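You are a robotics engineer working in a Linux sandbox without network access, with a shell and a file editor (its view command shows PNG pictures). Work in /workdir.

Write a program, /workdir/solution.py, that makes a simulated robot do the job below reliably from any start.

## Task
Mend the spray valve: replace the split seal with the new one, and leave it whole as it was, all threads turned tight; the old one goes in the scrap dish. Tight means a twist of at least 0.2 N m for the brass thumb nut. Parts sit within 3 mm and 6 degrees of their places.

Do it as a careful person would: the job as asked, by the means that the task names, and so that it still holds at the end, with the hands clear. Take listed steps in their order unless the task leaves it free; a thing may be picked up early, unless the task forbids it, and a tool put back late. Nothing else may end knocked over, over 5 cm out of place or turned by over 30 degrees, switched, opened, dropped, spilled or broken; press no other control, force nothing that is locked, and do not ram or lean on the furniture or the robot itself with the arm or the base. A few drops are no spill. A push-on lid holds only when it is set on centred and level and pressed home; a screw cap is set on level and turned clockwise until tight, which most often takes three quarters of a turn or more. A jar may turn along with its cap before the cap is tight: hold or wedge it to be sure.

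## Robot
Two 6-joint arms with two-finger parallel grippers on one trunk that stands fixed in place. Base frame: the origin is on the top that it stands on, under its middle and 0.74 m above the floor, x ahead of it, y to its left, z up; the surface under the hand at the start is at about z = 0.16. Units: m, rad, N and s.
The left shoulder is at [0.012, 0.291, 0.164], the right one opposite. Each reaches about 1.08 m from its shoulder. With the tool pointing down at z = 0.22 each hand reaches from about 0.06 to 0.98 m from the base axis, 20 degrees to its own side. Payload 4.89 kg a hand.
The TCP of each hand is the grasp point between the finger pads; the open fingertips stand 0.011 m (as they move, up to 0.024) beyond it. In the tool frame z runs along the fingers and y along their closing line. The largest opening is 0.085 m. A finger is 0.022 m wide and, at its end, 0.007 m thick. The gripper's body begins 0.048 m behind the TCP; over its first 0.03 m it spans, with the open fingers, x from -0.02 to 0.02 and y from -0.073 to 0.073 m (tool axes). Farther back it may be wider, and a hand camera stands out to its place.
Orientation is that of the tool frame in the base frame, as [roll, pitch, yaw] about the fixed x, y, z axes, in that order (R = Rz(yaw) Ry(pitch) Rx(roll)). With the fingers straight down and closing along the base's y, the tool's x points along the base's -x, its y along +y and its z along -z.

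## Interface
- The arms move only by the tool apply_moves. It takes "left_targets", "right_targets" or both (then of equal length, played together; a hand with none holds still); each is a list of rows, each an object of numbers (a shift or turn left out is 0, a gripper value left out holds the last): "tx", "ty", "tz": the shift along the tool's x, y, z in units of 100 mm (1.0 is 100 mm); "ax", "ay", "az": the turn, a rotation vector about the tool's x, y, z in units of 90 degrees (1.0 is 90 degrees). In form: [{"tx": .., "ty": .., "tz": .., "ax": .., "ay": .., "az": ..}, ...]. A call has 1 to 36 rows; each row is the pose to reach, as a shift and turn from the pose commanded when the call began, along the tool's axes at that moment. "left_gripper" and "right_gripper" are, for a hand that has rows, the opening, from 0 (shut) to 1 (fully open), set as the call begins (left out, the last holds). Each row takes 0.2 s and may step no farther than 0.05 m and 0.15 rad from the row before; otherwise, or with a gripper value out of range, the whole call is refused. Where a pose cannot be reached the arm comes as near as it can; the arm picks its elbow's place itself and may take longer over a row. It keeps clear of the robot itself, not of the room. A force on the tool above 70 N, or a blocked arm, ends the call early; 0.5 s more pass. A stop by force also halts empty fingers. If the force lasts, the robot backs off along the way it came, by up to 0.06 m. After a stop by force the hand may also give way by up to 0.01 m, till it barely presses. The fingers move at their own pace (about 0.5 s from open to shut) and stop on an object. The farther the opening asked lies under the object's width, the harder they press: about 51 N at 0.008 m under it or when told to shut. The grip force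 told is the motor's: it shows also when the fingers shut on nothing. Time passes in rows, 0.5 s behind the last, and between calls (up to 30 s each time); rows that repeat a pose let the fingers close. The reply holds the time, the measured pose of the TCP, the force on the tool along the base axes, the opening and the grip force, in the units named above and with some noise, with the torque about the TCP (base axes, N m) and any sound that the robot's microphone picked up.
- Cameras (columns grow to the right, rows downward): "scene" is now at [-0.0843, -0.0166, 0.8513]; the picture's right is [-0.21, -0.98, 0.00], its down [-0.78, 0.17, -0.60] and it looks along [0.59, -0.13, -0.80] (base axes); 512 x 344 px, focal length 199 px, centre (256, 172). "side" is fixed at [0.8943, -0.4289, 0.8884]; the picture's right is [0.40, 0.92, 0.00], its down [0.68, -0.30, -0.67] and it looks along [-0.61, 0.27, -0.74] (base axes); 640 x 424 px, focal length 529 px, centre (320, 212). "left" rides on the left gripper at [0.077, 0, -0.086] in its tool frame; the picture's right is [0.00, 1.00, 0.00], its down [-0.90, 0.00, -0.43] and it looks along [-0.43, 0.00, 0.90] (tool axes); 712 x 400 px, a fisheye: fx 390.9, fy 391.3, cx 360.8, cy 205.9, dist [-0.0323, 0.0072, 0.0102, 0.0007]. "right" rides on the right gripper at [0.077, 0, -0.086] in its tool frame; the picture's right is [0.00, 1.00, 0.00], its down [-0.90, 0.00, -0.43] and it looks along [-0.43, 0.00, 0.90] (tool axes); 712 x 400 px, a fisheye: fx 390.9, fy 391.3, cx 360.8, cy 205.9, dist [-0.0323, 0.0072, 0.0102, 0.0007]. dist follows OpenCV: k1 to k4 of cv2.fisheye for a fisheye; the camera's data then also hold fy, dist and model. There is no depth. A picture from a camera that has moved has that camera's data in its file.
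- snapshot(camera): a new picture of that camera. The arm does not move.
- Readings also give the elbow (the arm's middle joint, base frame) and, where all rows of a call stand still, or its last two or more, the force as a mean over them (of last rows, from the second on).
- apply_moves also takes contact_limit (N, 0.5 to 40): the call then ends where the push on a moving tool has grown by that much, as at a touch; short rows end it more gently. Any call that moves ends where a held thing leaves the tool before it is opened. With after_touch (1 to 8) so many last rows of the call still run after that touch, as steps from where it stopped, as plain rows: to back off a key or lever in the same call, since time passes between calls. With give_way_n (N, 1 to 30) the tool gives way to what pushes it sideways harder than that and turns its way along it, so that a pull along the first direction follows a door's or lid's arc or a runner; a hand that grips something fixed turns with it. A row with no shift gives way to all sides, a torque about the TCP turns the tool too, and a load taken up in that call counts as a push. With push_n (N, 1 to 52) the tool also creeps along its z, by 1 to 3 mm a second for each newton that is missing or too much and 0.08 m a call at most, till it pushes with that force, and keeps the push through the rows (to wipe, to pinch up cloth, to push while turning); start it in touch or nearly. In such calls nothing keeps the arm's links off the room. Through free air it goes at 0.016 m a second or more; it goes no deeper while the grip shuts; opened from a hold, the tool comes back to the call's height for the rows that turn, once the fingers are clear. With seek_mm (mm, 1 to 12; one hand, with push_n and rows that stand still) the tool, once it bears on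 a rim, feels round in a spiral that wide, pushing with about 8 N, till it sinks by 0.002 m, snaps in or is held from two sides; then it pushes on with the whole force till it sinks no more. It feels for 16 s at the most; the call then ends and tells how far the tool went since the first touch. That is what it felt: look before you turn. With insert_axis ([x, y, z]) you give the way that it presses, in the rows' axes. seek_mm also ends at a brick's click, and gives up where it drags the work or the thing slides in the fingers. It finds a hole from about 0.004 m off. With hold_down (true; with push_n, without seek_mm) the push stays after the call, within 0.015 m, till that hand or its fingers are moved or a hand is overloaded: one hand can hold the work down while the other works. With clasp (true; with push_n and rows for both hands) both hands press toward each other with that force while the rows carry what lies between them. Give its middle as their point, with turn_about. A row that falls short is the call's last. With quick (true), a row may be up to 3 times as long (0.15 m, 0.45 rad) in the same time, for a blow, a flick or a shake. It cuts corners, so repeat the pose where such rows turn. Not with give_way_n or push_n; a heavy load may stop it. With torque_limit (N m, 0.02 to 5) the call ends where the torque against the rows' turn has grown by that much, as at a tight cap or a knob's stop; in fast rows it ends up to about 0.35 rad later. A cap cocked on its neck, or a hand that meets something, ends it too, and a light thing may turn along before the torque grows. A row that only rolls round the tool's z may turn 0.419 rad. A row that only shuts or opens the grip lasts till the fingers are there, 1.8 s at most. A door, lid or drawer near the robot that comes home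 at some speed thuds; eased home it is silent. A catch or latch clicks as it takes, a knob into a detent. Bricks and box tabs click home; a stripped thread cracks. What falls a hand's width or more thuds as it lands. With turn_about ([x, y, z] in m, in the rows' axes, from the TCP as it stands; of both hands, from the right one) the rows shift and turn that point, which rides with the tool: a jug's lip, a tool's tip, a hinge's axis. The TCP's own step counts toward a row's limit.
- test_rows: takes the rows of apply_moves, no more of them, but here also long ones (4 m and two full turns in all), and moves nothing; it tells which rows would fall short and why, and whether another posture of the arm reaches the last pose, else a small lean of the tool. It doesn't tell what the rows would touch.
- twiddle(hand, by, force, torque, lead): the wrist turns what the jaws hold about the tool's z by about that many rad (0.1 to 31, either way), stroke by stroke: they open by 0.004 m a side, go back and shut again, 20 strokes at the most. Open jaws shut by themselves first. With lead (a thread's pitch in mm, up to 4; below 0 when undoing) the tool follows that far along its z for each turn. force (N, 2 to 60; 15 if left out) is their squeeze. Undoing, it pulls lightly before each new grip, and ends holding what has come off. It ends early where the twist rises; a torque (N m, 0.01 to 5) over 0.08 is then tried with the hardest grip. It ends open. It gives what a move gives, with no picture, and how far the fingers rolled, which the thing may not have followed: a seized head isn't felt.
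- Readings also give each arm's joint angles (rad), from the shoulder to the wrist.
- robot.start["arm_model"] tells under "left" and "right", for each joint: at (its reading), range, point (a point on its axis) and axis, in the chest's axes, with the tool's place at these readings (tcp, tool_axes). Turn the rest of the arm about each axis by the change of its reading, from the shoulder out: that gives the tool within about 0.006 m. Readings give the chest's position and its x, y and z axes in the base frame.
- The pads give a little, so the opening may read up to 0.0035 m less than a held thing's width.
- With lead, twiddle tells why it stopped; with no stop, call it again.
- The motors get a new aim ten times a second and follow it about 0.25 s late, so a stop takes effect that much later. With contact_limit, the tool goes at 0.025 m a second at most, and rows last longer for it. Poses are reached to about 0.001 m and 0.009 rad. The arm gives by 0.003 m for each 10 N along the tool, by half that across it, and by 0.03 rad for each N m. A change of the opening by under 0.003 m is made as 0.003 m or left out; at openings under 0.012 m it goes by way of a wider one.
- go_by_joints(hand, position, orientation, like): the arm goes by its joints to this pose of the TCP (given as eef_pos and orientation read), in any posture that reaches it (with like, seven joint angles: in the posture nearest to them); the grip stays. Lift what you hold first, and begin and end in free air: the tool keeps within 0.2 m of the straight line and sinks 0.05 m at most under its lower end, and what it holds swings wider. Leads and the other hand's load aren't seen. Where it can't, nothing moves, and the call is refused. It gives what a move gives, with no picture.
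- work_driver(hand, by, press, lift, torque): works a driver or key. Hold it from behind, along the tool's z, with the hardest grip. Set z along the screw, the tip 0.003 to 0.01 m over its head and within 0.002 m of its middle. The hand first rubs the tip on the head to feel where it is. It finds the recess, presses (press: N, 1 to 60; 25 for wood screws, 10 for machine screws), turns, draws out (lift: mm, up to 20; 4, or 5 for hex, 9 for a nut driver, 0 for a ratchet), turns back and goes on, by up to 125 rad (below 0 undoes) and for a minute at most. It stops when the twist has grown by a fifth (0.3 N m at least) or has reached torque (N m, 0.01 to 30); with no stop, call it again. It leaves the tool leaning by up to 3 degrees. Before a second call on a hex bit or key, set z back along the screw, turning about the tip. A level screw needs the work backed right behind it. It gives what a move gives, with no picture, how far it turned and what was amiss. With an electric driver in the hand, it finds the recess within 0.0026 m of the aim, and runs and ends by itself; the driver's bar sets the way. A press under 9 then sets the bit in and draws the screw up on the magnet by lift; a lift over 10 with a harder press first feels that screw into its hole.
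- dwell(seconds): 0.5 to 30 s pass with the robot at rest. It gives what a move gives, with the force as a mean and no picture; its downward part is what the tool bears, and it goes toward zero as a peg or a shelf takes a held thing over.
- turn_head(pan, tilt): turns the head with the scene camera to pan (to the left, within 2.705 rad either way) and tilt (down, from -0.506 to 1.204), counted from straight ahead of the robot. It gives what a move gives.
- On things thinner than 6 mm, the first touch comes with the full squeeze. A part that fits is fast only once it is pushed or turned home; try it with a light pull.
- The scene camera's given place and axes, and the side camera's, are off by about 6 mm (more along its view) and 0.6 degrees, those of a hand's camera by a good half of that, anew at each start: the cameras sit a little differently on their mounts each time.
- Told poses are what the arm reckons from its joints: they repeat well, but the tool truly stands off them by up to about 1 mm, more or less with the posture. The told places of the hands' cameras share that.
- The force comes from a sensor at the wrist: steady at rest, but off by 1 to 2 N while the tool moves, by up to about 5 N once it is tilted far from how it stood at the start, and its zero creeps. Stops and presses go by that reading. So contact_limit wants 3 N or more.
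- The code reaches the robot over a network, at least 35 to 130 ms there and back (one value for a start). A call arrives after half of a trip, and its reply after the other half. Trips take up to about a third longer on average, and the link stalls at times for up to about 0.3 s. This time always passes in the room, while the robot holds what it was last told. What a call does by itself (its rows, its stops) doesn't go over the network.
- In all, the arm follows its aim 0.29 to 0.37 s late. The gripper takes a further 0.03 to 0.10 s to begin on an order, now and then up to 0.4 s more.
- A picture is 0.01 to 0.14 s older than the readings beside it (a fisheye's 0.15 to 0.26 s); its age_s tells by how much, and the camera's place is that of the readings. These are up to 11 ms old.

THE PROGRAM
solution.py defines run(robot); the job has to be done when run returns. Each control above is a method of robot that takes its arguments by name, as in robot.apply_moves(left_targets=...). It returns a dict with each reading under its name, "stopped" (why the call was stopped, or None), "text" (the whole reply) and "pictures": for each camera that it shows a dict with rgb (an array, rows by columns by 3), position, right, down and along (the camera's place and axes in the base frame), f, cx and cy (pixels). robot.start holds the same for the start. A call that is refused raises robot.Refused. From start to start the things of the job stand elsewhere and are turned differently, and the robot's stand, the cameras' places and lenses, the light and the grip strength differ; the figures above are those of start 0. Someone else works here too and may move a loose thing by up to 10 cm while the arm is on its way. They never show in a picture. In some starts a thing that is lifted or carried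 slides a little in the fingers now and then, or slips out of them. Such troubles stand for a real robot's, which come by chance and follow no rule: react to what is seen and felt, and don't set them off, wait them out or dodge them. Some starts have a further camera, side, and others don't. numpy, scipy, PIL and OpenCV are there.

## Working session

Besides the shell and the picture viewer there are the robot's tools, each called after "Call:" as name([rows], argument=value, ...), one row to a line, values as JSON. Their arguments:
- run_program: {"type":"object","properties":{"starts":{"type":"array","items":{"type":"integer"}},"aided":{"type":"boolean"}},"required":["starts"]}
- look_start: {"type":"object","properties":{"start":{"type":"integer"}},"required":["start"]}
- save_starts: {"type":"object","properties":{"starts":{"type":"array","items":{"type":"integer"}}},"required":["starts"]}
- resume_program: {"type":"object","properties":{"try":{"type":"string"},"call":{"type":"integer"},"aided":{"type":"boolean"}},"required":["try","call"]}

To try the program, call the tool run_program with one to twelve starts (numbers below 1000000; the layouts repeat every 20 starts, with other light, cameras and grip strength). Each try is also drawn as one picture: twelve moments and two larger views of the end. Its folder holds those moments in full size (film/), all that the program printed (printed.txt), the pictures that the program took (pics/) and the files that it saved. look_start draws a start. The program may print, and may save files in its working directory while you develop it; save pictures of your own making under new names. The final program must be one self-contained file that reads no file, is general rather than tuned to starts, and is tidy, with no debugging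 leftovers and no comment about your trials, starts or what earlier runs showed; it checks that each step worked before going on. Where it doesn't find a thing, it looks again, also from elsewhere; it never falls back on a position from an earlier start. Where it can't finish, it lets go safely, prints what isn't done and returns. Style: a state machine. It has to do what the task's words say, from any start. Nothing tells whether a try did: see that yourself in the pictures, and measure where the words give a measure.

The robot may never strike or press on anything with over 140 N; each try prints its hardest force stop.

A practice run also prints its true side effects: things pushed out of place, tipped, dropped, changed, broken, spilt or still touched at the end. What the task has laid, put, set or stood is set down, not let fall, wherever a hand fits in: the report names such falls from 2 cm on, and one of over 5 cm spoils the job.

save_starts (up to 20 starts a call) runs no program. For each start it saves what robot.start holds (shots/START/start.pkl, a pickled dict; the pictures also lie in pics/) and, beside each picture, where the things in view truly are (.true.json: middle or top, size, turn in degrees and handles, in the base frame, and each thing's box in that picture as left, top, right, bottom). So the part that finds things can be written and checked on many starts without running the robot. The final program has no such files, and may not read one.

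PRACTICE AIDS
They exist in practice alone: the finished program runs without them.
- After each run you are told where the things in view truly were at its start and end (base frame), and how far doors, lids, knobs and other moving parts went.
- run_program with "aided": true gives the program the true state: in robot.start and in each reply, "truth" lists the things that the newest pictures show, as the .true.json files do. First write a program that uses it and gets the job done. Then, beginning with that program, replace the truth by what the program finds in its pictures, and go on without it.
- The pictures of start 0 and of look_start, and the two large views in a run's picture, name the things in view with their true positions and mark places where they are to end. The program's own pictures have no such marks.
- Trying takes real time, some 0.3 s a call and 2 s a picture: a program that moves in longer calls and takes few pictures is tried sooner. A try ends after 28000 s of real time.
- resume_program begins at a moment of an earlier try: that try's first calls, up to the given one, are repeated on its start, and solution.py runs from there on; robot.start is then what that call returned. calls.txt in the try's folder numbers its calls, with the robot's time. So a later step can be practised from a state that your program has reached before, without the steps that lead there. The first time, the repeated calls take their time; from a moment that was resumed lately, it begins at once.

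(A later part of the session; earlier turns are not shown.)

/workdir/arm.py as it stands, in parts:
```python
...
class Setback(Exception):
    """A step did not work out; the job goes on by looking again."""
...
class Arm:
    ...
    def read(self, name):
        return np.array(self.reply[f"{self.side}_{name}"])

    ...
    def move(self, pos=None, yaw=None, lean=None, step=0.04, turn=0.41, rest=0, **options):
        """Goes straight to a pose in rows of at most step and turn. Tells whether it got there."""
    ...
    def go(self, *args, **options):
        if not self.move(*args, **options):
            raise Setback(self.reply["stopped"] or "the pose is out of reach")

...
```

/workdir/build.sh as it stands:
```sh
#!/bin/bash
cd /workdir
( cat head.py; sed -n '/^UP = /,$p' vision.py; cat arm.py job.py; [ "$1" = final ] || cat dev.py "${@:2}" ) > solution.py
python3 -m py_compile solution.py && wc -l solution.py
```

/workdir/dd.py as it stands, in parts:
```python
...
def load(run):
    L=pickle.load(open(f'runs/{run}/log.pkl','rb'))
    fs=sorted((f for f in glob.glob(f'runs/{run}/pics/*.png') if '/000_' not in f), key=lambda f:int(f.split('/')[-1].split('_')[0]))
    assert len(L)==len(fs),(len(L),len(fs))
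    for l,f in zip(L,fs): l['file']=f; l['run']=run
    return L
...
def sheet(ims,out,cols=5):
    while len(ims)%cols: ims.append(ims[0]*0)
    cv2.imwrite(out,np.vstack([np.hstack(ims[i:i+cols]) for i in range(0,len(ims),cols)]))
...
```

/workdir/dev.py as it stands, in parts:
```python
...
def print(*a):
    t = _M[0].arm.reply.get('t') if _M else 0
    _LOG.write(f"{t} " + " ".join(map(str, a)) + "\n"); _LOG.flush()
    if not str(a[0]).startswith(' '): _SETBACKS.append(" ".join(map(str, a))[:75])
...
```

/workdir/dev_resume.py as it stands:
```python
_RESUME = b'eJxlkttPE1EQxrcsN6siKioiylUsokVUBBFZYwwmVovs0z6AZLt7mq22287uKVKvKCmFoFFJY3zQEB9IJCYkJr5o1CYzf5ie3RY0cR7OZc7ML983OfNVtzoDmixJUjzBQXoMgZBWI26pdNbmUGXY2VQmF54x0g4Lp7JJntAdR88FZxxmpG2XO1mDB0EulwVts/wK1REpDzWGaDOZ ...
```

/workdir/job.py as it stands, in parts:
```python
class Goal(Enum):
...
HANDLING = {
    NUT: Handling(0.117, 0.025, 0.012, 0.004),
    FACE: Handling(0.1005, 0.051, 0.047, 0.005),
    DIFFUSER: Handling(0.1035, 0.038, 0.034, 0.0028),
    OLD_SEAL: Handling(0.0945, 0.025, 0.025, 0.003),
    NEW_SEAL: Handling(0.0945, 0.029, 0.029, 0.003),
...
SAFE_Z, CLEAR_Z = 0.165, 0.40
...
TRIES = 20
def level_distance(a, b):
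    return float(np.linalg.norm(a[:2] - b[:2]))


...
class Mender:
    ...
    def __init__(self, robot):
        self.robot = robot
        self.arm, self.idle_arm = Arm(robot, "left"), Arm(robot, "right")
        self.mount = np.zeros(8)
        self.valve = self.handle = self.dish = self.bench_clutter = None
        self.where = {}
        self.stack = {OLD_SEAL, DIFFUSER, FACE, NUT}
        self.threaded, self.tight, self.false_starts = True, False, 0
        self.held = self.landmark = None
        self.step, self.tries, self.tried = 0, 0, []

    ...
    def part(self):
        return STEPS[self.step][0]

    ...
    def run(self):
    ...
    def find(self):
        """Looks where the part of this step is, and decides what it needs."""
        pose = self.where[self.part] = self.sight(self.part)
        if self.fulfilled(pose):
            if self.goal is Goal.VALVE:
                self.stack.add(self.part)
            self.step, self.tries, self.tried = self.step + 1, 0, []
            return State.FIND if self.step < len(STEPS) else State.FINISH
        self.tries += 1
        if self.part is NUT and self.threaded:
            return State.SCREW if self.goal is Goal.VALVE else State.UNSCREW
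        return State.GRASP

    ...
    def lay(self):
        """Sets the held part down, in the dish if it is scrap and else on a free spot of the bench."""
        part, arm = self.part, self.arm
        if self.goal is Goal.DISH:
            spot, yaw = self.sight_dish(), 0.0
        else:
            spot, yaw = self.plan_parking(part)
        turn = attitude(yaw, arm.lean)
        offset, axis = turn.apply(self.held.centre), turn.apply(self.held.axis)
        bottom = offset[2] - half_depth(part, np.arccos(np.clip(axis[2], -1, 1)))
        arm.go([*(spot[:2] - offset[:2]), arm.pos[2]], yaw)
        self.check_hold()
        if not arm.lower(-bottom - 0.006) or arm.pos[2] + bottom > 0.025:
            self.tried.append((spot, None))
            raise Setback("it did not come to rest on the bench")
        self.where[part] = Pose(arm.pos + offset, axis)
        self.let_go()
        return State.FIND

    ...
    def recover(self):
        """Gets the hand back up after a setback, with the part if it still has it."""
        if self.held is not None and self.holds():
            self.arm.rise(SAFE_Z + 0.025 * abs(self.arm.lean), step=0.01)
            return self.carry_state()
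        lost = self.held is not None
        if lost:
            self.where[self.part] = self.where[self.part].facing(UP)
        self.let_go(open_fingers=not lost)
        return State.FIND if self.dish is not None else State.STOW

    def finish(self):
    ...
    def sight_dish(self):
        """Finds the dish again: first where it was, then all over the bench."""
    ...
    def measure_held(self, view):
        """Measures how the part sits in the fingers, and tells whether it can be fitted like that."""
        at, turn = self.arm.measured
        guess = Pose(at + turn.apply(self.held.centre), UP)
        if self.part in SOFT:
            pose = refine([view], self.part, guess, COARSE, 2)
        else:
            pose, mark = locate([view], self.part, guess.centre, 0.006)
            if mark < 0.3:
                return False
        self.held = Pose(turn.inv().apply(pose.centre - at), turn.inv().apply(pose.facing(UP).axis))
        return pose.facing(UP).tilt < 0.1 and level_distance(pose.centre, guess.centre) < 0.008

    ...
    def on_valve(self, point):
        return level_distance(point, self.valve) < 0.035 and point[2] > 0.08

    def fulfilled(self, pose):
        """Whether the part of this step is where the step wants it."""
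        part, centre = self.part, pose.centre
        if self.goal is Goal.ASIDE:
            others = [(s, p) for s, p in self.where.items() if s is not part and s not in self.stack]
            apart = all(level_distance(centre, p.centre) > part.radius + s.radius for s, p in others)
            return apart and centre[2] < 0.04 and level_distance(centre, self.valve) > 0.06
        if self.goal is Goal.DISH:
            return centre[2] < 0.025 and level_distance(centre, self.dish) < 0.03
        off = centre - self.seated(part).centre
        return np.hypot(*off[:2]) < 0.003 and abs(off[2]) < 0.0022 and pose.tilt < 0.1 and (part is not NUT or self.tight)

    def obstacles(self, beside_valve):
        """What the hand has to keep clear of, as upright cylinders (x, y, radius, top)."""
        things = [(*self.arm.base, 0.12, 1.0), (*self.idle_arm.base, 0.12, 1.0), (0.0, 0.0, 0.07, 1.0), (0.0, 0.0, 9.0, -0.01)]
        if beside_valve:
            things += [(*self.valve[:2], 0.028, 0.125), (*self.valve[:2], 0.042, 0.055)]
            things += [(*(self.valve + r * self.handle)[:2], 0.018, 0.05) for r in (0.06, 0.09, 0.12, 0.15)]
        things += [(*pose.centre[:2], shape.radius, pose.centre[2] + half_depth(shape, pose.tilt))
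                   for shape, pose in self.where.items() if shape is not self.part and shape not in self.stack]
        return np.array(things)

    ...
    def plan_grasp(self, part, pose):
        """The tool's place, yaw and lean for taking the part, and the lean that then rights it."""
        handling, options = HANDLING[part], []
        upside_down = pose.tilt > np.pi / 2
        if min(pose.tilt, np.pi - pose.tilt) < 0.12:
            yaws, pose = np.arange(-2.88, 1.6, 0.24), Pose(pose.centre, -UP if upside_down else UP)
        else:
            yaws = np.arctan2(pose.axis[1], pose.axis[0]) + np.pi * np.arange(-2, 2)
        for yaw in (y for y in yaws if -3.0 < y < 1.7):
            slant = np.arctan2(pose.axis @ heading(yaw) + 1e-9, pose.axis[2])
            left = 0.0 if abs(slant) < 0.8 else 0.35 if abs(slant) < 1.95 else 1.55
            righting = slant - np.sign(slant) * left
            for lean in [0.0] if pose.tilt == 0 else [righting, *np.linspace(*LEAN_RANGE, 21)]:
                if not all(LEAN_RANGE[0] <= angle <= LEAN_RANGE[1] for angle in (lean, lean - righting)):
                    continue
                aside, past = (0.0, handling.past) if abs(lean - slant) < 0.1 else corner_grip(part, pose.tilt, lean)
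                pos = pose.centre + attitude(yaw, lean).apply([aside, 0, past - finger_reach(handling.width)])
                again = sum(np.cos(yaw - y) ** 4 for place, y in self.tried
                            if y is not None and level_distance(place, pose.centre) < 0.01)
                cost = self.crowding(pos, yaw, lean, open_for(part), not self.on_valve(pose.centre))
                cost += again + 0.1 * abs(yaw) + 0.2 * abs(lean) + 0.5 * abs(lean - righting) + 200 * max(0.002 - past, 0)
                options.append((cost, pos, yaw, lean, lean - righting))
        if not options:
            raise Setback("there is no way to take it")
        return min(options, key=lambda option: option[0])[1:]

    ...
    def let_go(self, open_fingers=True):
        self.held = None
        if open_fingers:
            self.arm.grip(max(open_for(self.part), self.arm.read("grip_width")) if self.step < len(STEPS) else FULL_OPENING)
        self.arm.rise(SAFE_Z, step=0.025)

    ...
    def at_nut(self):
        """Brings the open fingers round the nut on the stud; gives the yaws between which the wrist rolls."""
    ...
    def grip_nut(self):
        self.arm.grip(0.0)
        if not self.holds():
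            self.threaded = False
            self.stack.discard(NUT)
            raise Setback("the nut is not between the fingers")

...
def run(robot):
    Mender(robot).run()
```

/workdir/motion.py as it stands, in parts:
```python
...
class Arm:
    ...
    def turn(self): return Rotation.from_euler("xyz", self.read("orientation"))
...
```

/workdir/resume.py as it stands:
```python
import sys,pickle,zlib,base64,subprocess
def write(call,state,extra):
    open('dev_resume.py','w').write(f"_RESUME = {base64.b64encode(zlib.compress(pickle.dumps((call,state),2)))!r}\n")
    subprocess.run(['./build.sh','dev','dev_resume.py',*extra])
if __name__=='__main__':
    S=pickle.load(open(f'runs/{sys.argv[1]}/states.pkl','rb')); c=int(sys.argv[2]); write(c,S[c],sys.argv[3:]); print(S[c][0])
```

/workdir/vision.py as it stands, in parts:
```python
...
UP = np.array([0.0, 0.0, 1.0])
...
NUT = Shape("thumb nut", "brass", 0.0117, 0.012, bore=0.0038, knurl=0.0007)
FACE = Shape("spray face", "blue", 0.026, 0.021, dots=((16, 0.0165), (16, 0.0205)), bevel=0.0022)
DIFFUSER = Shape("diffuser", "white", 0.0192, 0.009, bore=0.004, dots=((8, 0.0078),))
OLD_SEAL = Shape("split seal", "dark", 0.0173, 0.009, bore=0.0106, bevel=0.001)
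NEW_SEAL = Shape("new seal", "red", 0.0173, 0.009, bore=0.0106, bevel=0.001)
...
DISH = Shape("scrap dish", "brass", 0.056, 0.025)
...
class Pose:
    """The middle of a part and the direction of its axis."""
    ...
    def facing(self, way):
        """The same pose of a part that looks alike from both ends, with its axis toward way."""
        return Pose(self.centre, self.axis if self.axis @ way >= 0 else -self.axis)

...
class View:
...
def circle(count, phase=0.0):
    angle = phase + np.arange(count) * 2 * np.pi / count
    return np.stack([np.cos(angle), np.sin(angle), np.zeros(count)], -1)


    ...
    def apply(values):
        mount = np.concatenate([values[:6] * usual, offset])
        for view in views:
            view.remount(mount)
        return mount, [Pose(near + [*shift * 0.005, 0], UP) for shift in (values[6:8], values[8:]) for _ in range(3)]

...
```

```bash
cd /workdir && for r in runs/00[3-9]* runs/01[01]*; do echo "== $r"; grep -i -n "seal" $r/solution.py | grep -i "grip\|squeez\|Handling\|0\.0[0-9]" | head -5 | cut -c1-170; done; sed -n 150,180p runs/017_start4/calls.txt | cut -c1-250
```

```text
== runs/003_start0
== runs/004_start0
== runs/005_start0
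== runs/006_start0
== runs/007_start0
== runs/008_start0
== runs/009_start0
130:    if L.at[2]-off-zend>0.003 and name!='new seal':
162:    spots=sorted([np.array(b['centre'][:2])+M@[i*0.042,j*0.052] for i in (-1,1) for j in (-1,1)],key=lambda s:np.linalg.norm(s-C('new seal')[:2]))[1:]
173:    take(L,'new seal',0.05,0.030,0.0012)
174:    fit(L,'new seal',V,0.090,tip(0.030)+0.0012)
175:    L.grip(0.046); L.move([*V,0.15],rest=1); snap(L,'after_seal',show=('new seal',))
== runs/010_start0
== runs/011_start0
150 253.0 s apply_moves
151 255.7 s apply_moves
152 257.1 s apply_moves
153 257.1 s snapshot
154 259.1 s apply_moves
155 261.4 s apply_moves
156 262.3 s apply_moves
157 263.5 s apply_moves
158 264.5 s apply_moves
159 266.7 s apply_moves
160 266.7 s snapshot
161 268.7 s apply_moves
162 268.8 s snapshot
163 272.3 s apply_moves
164 273.7 s apply_moves
165 273.7 s snapshot
166 275.7 s apply_moves
167 275.8 s snapshot
168 276.9 s apply_moves
169 278.6 s apply_moves
170 281.4 s apply_moves
171 282.8 s apply_moves
172 282.8 s snapshot
173 284.8 s apply_moves
174 287.7 s apply_moves
175 288.6 s apply_moves
176 291.1 s apply_moves
177 292.1 s apply_moves
178 293.3 s apply_moves
179 294.2 s apply_moves
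180 297.0 s apply_moves
```

```bash
cd /workdir && python3 - <<'EOF'
s=open('job.py').read()
def rep(a,b):
    global s
    assert s.count(a)==1,(s.count(a),a)
    s=s.replace(a,b)
rep('''        if lost:
            self.where[self.part] = self.where[self.part].facing(UP)
''','''        if lost:
            self.fallen = True
            z = HANDLING[self.part].seat if self.on_valve(self.arm.pos) else self.part.height / 2
            self.where[self.part] = Pose(np.array([*self.arm.pos[:2], z]), UP)
''')
rep('''        self.held = self.landmark = None
''','''        self.held, self.landmark, self.fallen = None, None, False
''')
rep('''            self.step, self.tries, self.tried = self.step + 1, 0, []
''','''            self.step, self.tries, self.tried, self.fallen = self.step + 1, 0, [], False
''')
rep('''        at, turn = self.arm.measured
        self.held = Pose(turn.inv().apply(pose.centre - at), turn.inv().apply(pose.axis))

''','''        at, turn = self.arm.measured
        self.held, self.fallen = Pose(turn.inv().apply(pose.centre - at), turn.inv().apply(pose.axis)), False

''')
rep('''        """Whether the part of this step is where the step wants it."""''','''        """Whether the part of this step is where the step wants it. What fell there is set down anew."""''')
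rep('''        if self.goal is Goal.DISH:
            return centre[2]''','''        if self.fallen and self.tries < TRIES / 2:
            return False
        if self.goal is Goal.DISH:
            return centre[2]''')
open('job.py','w').write(s)
EOF
cat > t_dishpic.py <<'EOF'
from dd import *
L=load('017_start4')
ims=[]
for l in L:
    if l['call'] in (153,160,162,172,222,224,443):
        print(l['call'],l['tag'],l['at']); im=cv2.imread(l['file']); ims.append(im)
sheet(ims[:6],'v/a.png',2)
EOF
python3 t_dishpic.py; grep -h -A12 '"scrap dish"' shots/4/pics/*scene*.true.json | head -40
```

```text
153 ['descend_around', 'grasp', 'g', 'run'] [ 0.2135 -0.128   0.1165]
160 ['two_views', 'examine', 'g', 'sight'] [ 0.2141 -0.129   0.1647]
162 ['two_views', 'examine', 'g', 'sight'] [ 0.214  -0.129   0.1645]
172 ['descend_around', 'grasp', 'g', 'run'] [ 0.2141 -0.1292  0.1156]
222 ['two_views', 'examine', 'g', 'sight'] [0.364  0.1334 0.1647]
224 ['two_views', 'examine', 'g', 'sight'] [0.3641 0.1335 0.1645]
443 ['two_views', 'examine', 'g', 'sight'] [0.3479 0.1395 0.1646]
{"time_s": 0.0, "things": [{"name": "clamped spray valve", "centre": [0.232, -0.077, 0.059], "size": [0.2, 0.1, 0.118], "yaw": -109.0, "tilt": 0, "foot_top_z": [0.0, 0.119], "box": [227, 191, 275, 216]}, {"name": "new seal", "centre": [0.283, -0.312, 0.013], "size": [0.035, 0.033, 0.009], "yaw": 100.0, "tilt": 0, "foot_top_z": [0.008, 0.017], "box": [295, 177, 303, 184]}, {"name": "spray face", "centre": [0.214, -0.129, 0.1], "size": [0.052, 0.052, 0.02], "yaw": -109.0, "tilt": 0, "foot_top_z": [0.09, 0.111], "box": [258, 189, 272, 203]}, {"name": "brass thumb nut", "centre": [0.214, -0.129, 0.117], "size": [0.026, 0.025, 0.012], "yaw": -109.0, "tilt": 0, "foot_top_z": [0.111, 0.123], "box": [262, 190, 268,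 197]}, {"name": "spv scrap", "top": [0.346, 0.133, 0.004], "size": [0.108, 0.088], "yaw": -109.0}, {"name": "spray valve leaflet", "centre": [0.552, -0.105, 0.133], "size": [0.42, 0.193, 0.265], "yaw": -93.0, "tilt": 0, "foot_top_z": [0.0, 0.265], "box": [185, 90, 287, 168]}, {"name": "spares board", "centre": [0.34, -0.3, 0.004], "size": [0.14, 0.16, 0.008], "yaw": -90.0, "tilt": 0, "foot_top_z": [0.0, 0.008], "box": [273, 155, 310, 190]}, {"name": "scrap dish", "centre": [0.346, 0.133, 0.013], "size": [0.12, 0.1, 0.025], "yaw": -109.0, "tilt": 0, "foot_top_z": [0.0, 0.025], "box": [183, 179, 214, 202]}, {"name": "green t-shirt", "centre": [0.392, -0.828, 0.044], "corners": [[0.476, -0.929, 0.002], [0.455, -0.752, 0.061], [0.301, -0.756, 0.003], [0.327, -0.975, 0.007]], "top_z": 0.144, "own_corners": [[0.297, -0.837, 0.005], [0.402, -0.808, 0.002], [0.311, -0.957, 0.012], [0.322, -0.768, 0.001]], "lies_open": 0.12, "neck": [0.503, -0.86, 0.005]}]}
```

View /workdir/v/a.png

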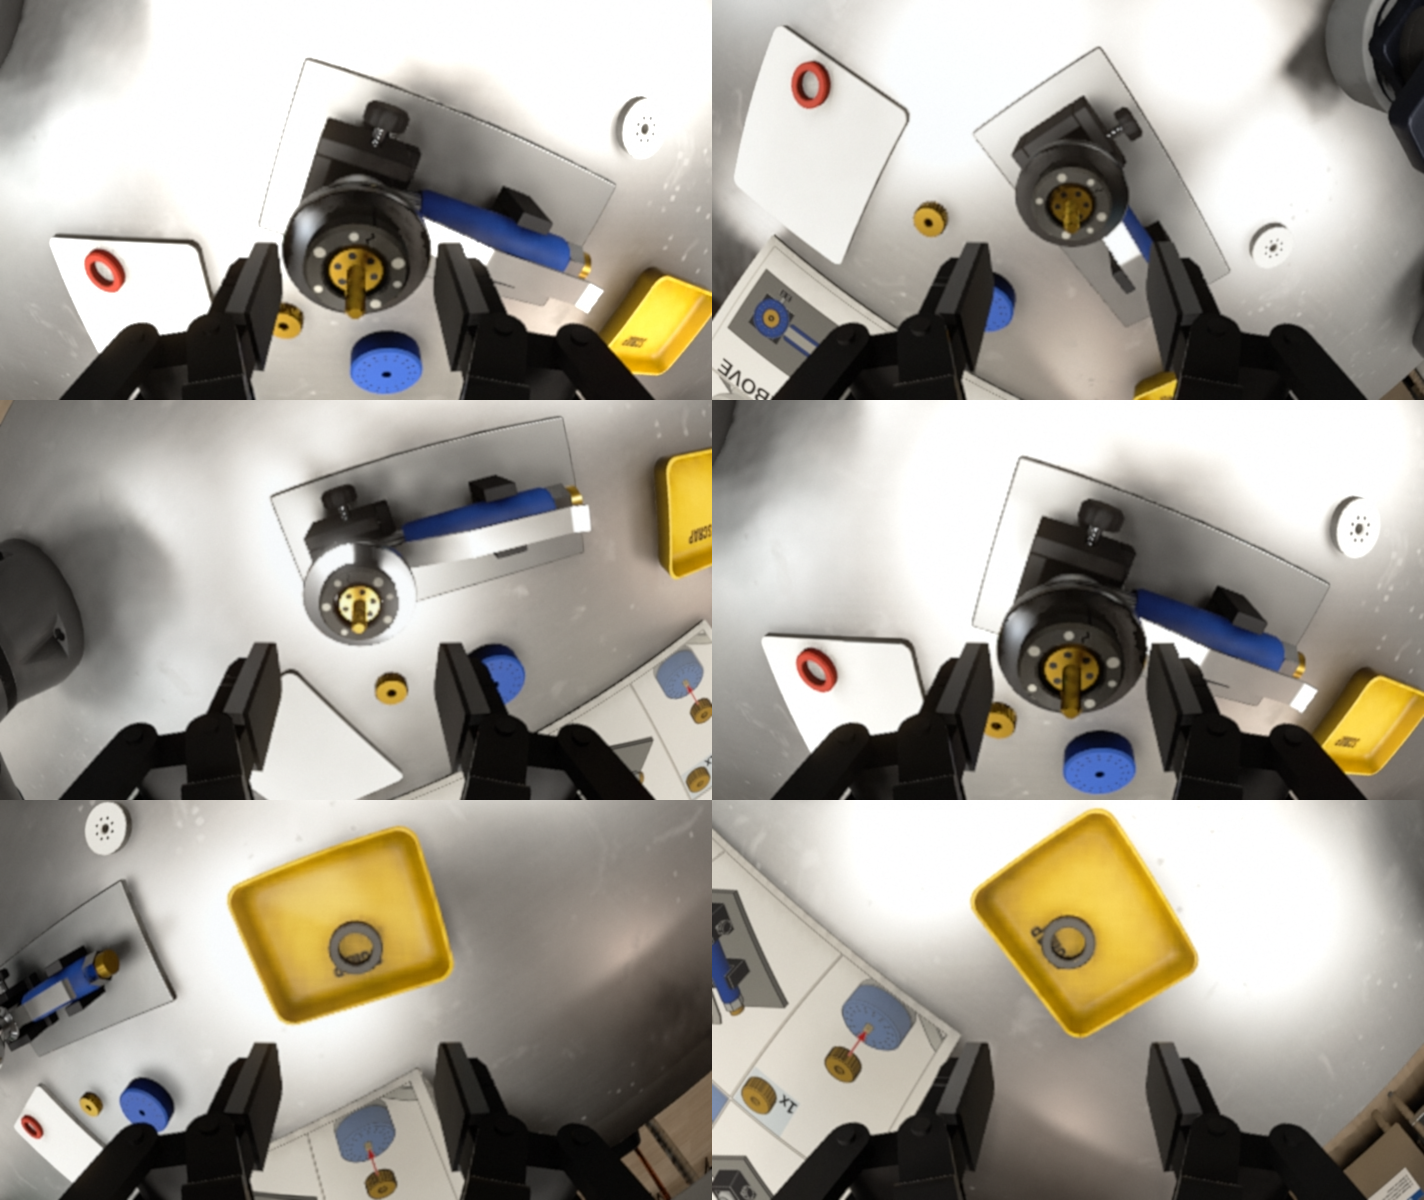

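```bash
cd /workdir && python3 - <<'EOF'
s=open('job.py').read()
def rep(a,b):
    global s
    assert s.count(a)==1,(s.count(a),a)
    s=s.replace(a,b)
rep('''            return centre[2] < 0.025 and level_distance(centre, self.dish) < 0.03
''','''            return centre[2] < 0.025 and level_distance(centre, self.sight_dish()) < 0.048
''')
rep('''        if beside_valve:
''','''        things += [(*(self.dish + DISH.radius * way)[:2], 0.012, DISH.height) for way in circle(16)]
        if beside_valve:
''')
open('job.py','w').write(s)
import pickle
S=pickle.load(open('runs/017_start4/states.pkl','rb')); print({k:v[0] for k,v in S.items()})
S=pickle.load(open('runs/017_start14/states.pkl','rb')); print({k:v[0] for k,v in S.items()})
EOF
python3 resume.py 017_start4 176
```

```text
{0: 'stow', 4: 'survey', 35: 'find', 41: 'unscrew', 80: 'lay', 84: 'find', 92: 'find', 98: 'grasp', 106: 'lay', 110: 'find', 116: 'find', 122: 'grasp', 130: 'lay', 134: 'find', 142: 'find', 148: 'grasp', 155: 'recover', 156: 'find', 167: 'grasp', 175: 'lay', 176: 'recover', 177: 'find', 188: 'grasp', 194: 'recover', 196: 'find', 224: 'find', 230: 'grasp', 238: 'fit', 245: 'find', 251: 'find', 261: 'grasp', 269: 'fit', 276: 'find', 282: 'find', 288: 'grasp', 296: 'fit', 303: 'find', 309: 'find', 317: 'grasp', 322: 'recover', 324: 'find', 356: 'grasp', 364: 'fit', 368: 'engage', 373: 'screw', 431: 'find', 437: 'find', 443: 'finish'}
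{0: 'stow', 4: 'survey', 35: 'find', 41: 'unscrew', 80: 'lay', 84: 'find', 90: 'find', 96: 'grasp', 104: 'lay', 108: 'find', 114: 'find', 120: 'grasp', 128: 'lay', 132: 'find', 142: 'find', 148: 'grasp', 156: 'lay', 163: 'find', 169: 'find', 175: 'grasp', 183: 'fit', 190: 'find', 196: 'find', 202: 'grasp', 210: 'fit', 217: 'find', 223: 'find', 229: 'grasp', 237: 'fit', 244: 'find', 250: 'find', 258: 'grasp', 266: 'fit', 270: 'engage', 275: 'screw', 325: 'find', 331: 'find', 337: 'finish'}
1263 solution.py
recover
```

Call:
resume_program(try="017_start4", call=176, aided=true)

```text
start 4: the program ran to its end; ended at 689 s after 249 calls; force stops 0; side effects: spv worn was dropped, not set down; picture: runs/018_start4/film.png
truly, at the start (base frame, m): clamped spray valve middle [0.232, -0.077, 0.059], turned -109.0 degrees; new seal middle [0.283, -0.312, 0.013], turned 100.0 degrees; spray face middle [0.214, -0.129, 0.1], turned -109.0 degrees; brass thumb nut middle [0.214, -0.129, 0.117], turned -109.0 degrees; spv scrap top [0.346, 0.133, 0.004], turned -109.0 degrees; spray valve leaflet middle [0.552, -0.105, 0.133], turned -93.0 degrees; spares board middle [0.34, -0.3, 0.004], turned -90.0 degrees; scrap dish middle [0.346, 0.133, 0.013], turned -109.0 degrees; green t-shirt middle [0.392, -0.828, 0.044], its own corners (two of the hem, then the upper outer ends) [[0.297, -0.837, 0.005], [0.402, -0.808, 0.002], [0.311, -0.957, 0.012], [0.322, -0.768, 0.001]], the middle of its top edge [0.503, -0.86, 0.005], 12% lying open
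truly, at the end (base frame, m): clamped spray valve middle [0.231, -0.076, 0.059], turned -109.0 degrees; new seal middle [0.213, -0.128, 0.094], turned 91.0 degrees; spray face middle [0.214, -0.128, 0.1], turned -133.0 degrees; brass thumb nut middle [0.213, -0.128, 0.117], turned 77.0 degrees; split seal middle [0.346, 0.134, 0.009], turned -84.0 degrees; spv scrap top [0.347, 0.133, 0.004], turned -109.0 degrees; scrap dish middle [0.347, 0.133, 0.013], turned -109.0 degrees; spray valve leaflet middle [0.552, -0.105, 0.133], turned -93.0 degrees
grasp (split seal): something is in the way of the fingers | grasp (split seal): something is in the way of the fingers | twists [0.08 0.08 0.1  0.1  0.08 0.1  0.11 0.1  0.11 0.13 0.13 0.13 0.13 0. | The valve is mended and the split seal is in the dish.
```

```bash
cd /workdir && cat runs/018_start4/log.txt | cut -c1-260 | sed -n '1,50p'; grep twists runs/018_start4/log.txt -A2; cat runs/018_start4/printed.txt | tail -3
```

```text
291.1  == recover split seal call 176
292.1  == find split seal call 177
298.5    examine [341.2 118.1 4.5] -> [364.0 130.7 8.6] t0 mark 0.86  pic 183
298.5  == grasp split seal call 183
298.5    plan [364.0 130.7 29.8] [ 0.48  0.   -0.  ]
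302.6       186 [364.6 130.3 45.3] F[0.2, 0.5, 1.6] T-0.01 w0.052 g0.3 q0.916 27 (left hand): the force on the to 
308.6 grasp (split seal): something is in the way of the fingers
308.6  == recover split seal call 186
311.4  == find split seal call 188
316.9    examine [364.0 130.7 8.6] -> [363.7 130.6 9.2] t0 mark 0.80  pic 194
316.9  == grasp split seal call 194
316.9    plan [363.7 130.6 30.5] [ 0.48  0.   -0.  ]
321.0       197 [364.1 129.9 45.8] F[0.1, -0.2, 1.6] T-0.03 w0.052 g1.1 q0.916 26 (left hand): the force on the to 
326.9 grasp (split seal): something is in the way of the fingers
326.9  == recover split seal call 197
329.6  == find split seal call 199
335.1    examine [363.7 130.6 9.2] -> [364.3 130.2 9.0] t0 mark 0.81 true [364.0 130.0 9.0] t180 pic 205
335.1  == grasp split seal call 205
335.1    plan [364.3 130.2 30.2] [ 0.  0. -0.]
338.7       208 [363.7 130.8 30.1] F[0.4, 0.0, 0.2] T0.0 w0.052 g0.0 q0.436  
346.3    close split seal [-0.3 0.1 -0.6] mark 0.55
346.3    close split seal [-0.3 0.1 -0.6] mark 0.55
347.6       212 [363.5 130.9 64.9] F[0.2, 0.6, 0.1] T-0.02 w0.0264 g4.7 q0.436  
351.4  == lay split seal call 213
352.9    dish [347.4 133.2 0.0] true [0.347, 0.133, 0.013]
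354.1       217 [346.3 134.6 50.2] F[0.4, -0.2, 0.5] T0.0 w0.0264 g5.2 q0.449  
362.1       218 [346.3 134.2 29.1] F[0.3, 0.0, 0.4] T-0.01 w0.0264 g4.7 q0.449 6 (left hand): the force on the too 
367.6  == find split seal call 220
373.7    examine [347.1 133.6 7.2] -> [346.3 134.2 9.0] t0 mark 0.86 true [346.0 134.0 9.0] t180 pic 226
376.6    dish [347.2 133.6 0.0] true [0.347, 0.133, 0.013]
376.6  == find new seal call 228
384.2    examine [284.0 -312.0 12.5] -> [283.3 -312.4 13.1] t0 mark 0.84 true [283.0 -312.0 13.0] t0 pic 234
384.2  == grasp new seal call 234
384.2    plan [283.3 -312.4 34.0] [ 0.  0. -0.]
387.6       237 [282.3 -312.4 35.0] F[0.3, 0.5, 0.5] T0.0 w0.052 g0.0 q1.1  
395.1    close new seal [0.1 0.3 -0.9] mark 0.74
395.1    close new seal [0.1 0.3 -0.9] mark 0.74
397.2       241 [282.0 -312.1 69.6] F[0.6, 0.1, -0.2] T-0.02 w0.0295 g1.4 q1.1  
400.9  == fit new seal call 242
403.1    track True [213.8 -129.0 96.8]
403.1    stud [213.8 -129.0 96.8] pic 244
403.1    held [-0.6 -2.6 21.0] ok True true [248.0 -128.0 144.0] t0 w0.0295 g1.7
405.4       247 [212.7 -126.6 122.0] F[0.4, -0.8, 0.6] T-0.01 w0.034 g25.7 q1.059 9 (left hand): the force on the too 
410.6  == find new seal call 249
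416.9    examine [213.3 -129.2 101.0] -> [214.1 -128.7 94.7] t0 mark 0.49 true [214.0 -128.0 95.0] t0 pic 255
416.9  == find diffuser call 255
431.7    examine [180.3 48.8 4.8] -> [180.1 48.7 4.8] t0 mark 0.95 true [180.0 49.0 5.0] t0 pic 265
431.7  == grasp diffuser call 265
431.7    plan [180.1 48.7 25.0] [ 0.  0. -0.]
437.3       268 [179.9 49.6 26.3] F[0.1, -0.3, 0.4] T0.01 w0.0552 g0.1 q0.908  
664.8 twists [0.08 0.08 0.1  0.1  0.08 0.1  0.11 0.1  0.11 0.13 0.13 0.13 0.13 0.16
 0.17 0.16 0.2  0.22 0.21 0.26 0.25 0.3  0.29 0.29 0.32 0.34]
667.5  == find thumb nut call 408
grasp (split seal): something is in the way of the fingers | grasp (split seal): something is in the way of the fingers | twists [0.08 0.08 0.1  0.1  0.08 0.1  0.11 0.1  0.11 0.13 0.13 0.13 0.13 0. | The valve is mended and the split seal is in the dish.
```

```bash
cd /workdir && python3 - <<'EOF'
s=open('job.py').read()
def rep(a,b):
    global s
    assert s.count(a)==1,(s.count(a),a)
    s=s.replace(a,b)
rep('''            self.fallen = True
''','')
rep('''        self.held, self.landmark, self.fallen = None, None, False
''','''        self.held = self.landmark = None
''')
rep('''            self.step, self.tries, self.tried, self.fallen = self.step + 1, 0, [], False
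''','''            self.step, self.tries, self.tried = self.step + 1, 0, []
''')
rep('''        self.held, self.fallen = Pose(turn.inv().apply(pose.centre - at), turn.inv().apply(pose.axis)), False
''','''        self.held = Pose(turn.inv().apply(pose.centre - at), turn.inv().apply(pose.axis))
''')
rep(''' What fell there is set down anew."""''','"""')
rep('''        if self.fallen and self.tries < TRIES / 2:
            return False
''','')
rep('cost += again + 0.1','cost += 3 * again + 0.1')
open('job.py','w').write(s)
EOF
cat > hook.py <<'EOF'
_LIMIT = 2600
def _undo_test(m, n=45):
    arm = m.arm
    first, last = m.at_nut()
    arm.go(yaw=first + 1, rest=2); zero = arm.read("wrist_torque")[2]; m.grip_nut(); T = []
    for _ in range(n):
        arm.go(yaw=arm.yaw + 0.04, rest=1); T.append(arm.read("wrist_torque")[2] - zero)
    print(" undo", np.round(T, 2)); m.let_go()
def _HOOK(m):
    done = set()
    def dropper(name, parts):
        f = getattr(Mender, name)
        def g(self):
            if self.part in parts and self.part not in done:
                done.add(self.part); arm = self.arm
                if self.part is OLD_SEAL: arm.go([0.2, 0.12, SAFE_Z])
                arm.go(lean=parts[self.part])
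                arm.move(opening=0.07, rest=3); arm.go(lean=0.0)
                print(" DROPPED", self.part.name)
                raise Setback("dropped on purpose")
            return f(self)
        setattr(Mender, name, g)
    dropper('lay', {OLD_SEAL: 0.0}); dropper('fit', {NEW_SEAL: 0.5, DIFFUSER: 0.6, FACE: 0.9, NUT: 0.9})
    m.run()
    _undo_test(m)
EOF
python3 resume.py 017_start14 156 hook.py
```

```text
1285 solution.py
lay
```

Call:
resume_program(try="017_start14", call=156, aided=true)

```text
start 14: the program ran to its end; ended at 1652 s after 915 calls; force stops 0; side effects: spv nut is still touched; picture: runs/019_start14/film.png
truly, at the start (base frame, m): clamped spray valve middle [0.261, -0.046, 0.059], turned -68.0 degrees; new seal middle [0.289, -0.286, 0.013], turned 138.0 degrees; spray face middle [0.281, -0.097, 0.1], turned -68.0 degrees; brass thumb nut middle [0.281, -0.097, 0.117], turned -68.0 degrees; spv scrap top [0.37, 0.144, 0.004], turned -88.0 degrees; spray valve leaflet middle [0.566, -0.024, 0.133], turned -84.0 degrees; spares board middle [0.321, -0.258, 0.004], turned -87.0 degrees; scrap dish middle [0.37, 0.144, 0.013], turned -88.0 degrees; green t-shirt middle [0.392, -0.777, 0.044], its own corners (two of the hem, then the upper outer ends) [[0.297, -0.787, 0.005], [0.402, -0.758, 0.002], [0.312, -0.907, 0.012], [0.322, -0.717, 0.001]], the middle of its top edge [0.503, -0.81, 0.005], 12% lying open
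truly, at the end (base frame, m): clamped spray valve middle [0.261, -0.046, 0.059], turned -69.0 degrees; new seal middle [0.281, -0.097, 0.094], turned -59.0 degrees; spray face middle [0.28, -0.098, 0.101], turned -80.0 degrees; brass thumb nut middle [0.281, -0.097, 0.117], turned -180.0 degrees; split seal middle [0.369, 0.145, 0.009], turned -86.0 degrees; spv scrap top [0.37, 0.144, 0.004], turned -88.0 degrees; spares board middle [0.321, -0.258, 0.004], turned -87.0 degrees; scrap dish middle [0.37, 0.144, 0.013], turned -88.0 degrees; spray valve leaflet middle [0.566, -0.024, 0.133], turned -84.0 degrees
 1, rest=2); zero = arm.read("wrist_torque")[2]; m.grip_nut(); T = []
                                                                       ~~~~~~~~~~^^
  File "solution.py", line 1163, in grip_nut
    if not self.holds():
           ~~~~~~~~~~^^
  File "solution.py", line 1118, in holds
    return self.arm.read("grip_force") > (0.7 if self.part in SOFT else 6) and self.arm.read("grip_width") > 0.018
                                                 ^^^^^^^^^
  File "solution.py", line 663, in part
    return STEPS[self.step][0]
           ~~~~~^^^^^^^^^^^
IndexError: tuple index out of range

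lay (split seal): dropped on purpose | fit (new seal): dropped on purpose | grasp (new seal): it did not come up | fit (diffuser): dropped on purpose | find (diffuser): it is not seen | find (diffuser): it is not seen | find (diffuser): it is not seen | find (diffuser): it is not seen | find (diffuser): it is not seen | find (diffuser): it is not seen | find (diffuser): it is not seen | find (diffuser): it is not seen | find (diffuser): it is not seen | find (diffuser): it is not seen | fit (spray face): dropped on purpose | fit (thumb nut): dropped on purpose | engage (thumb nut): the thread does not take | engage (thumb nut): the thread does not take | twists [ 0.13  0.07  0.09  0.16  0.05  0.01 -0.04  0.1   0.18  0.24  0.26   | The valve is mended and the split seal is in the dish. | Traceback (most recent call last):
  File "solution.py", line 1256, in run
```

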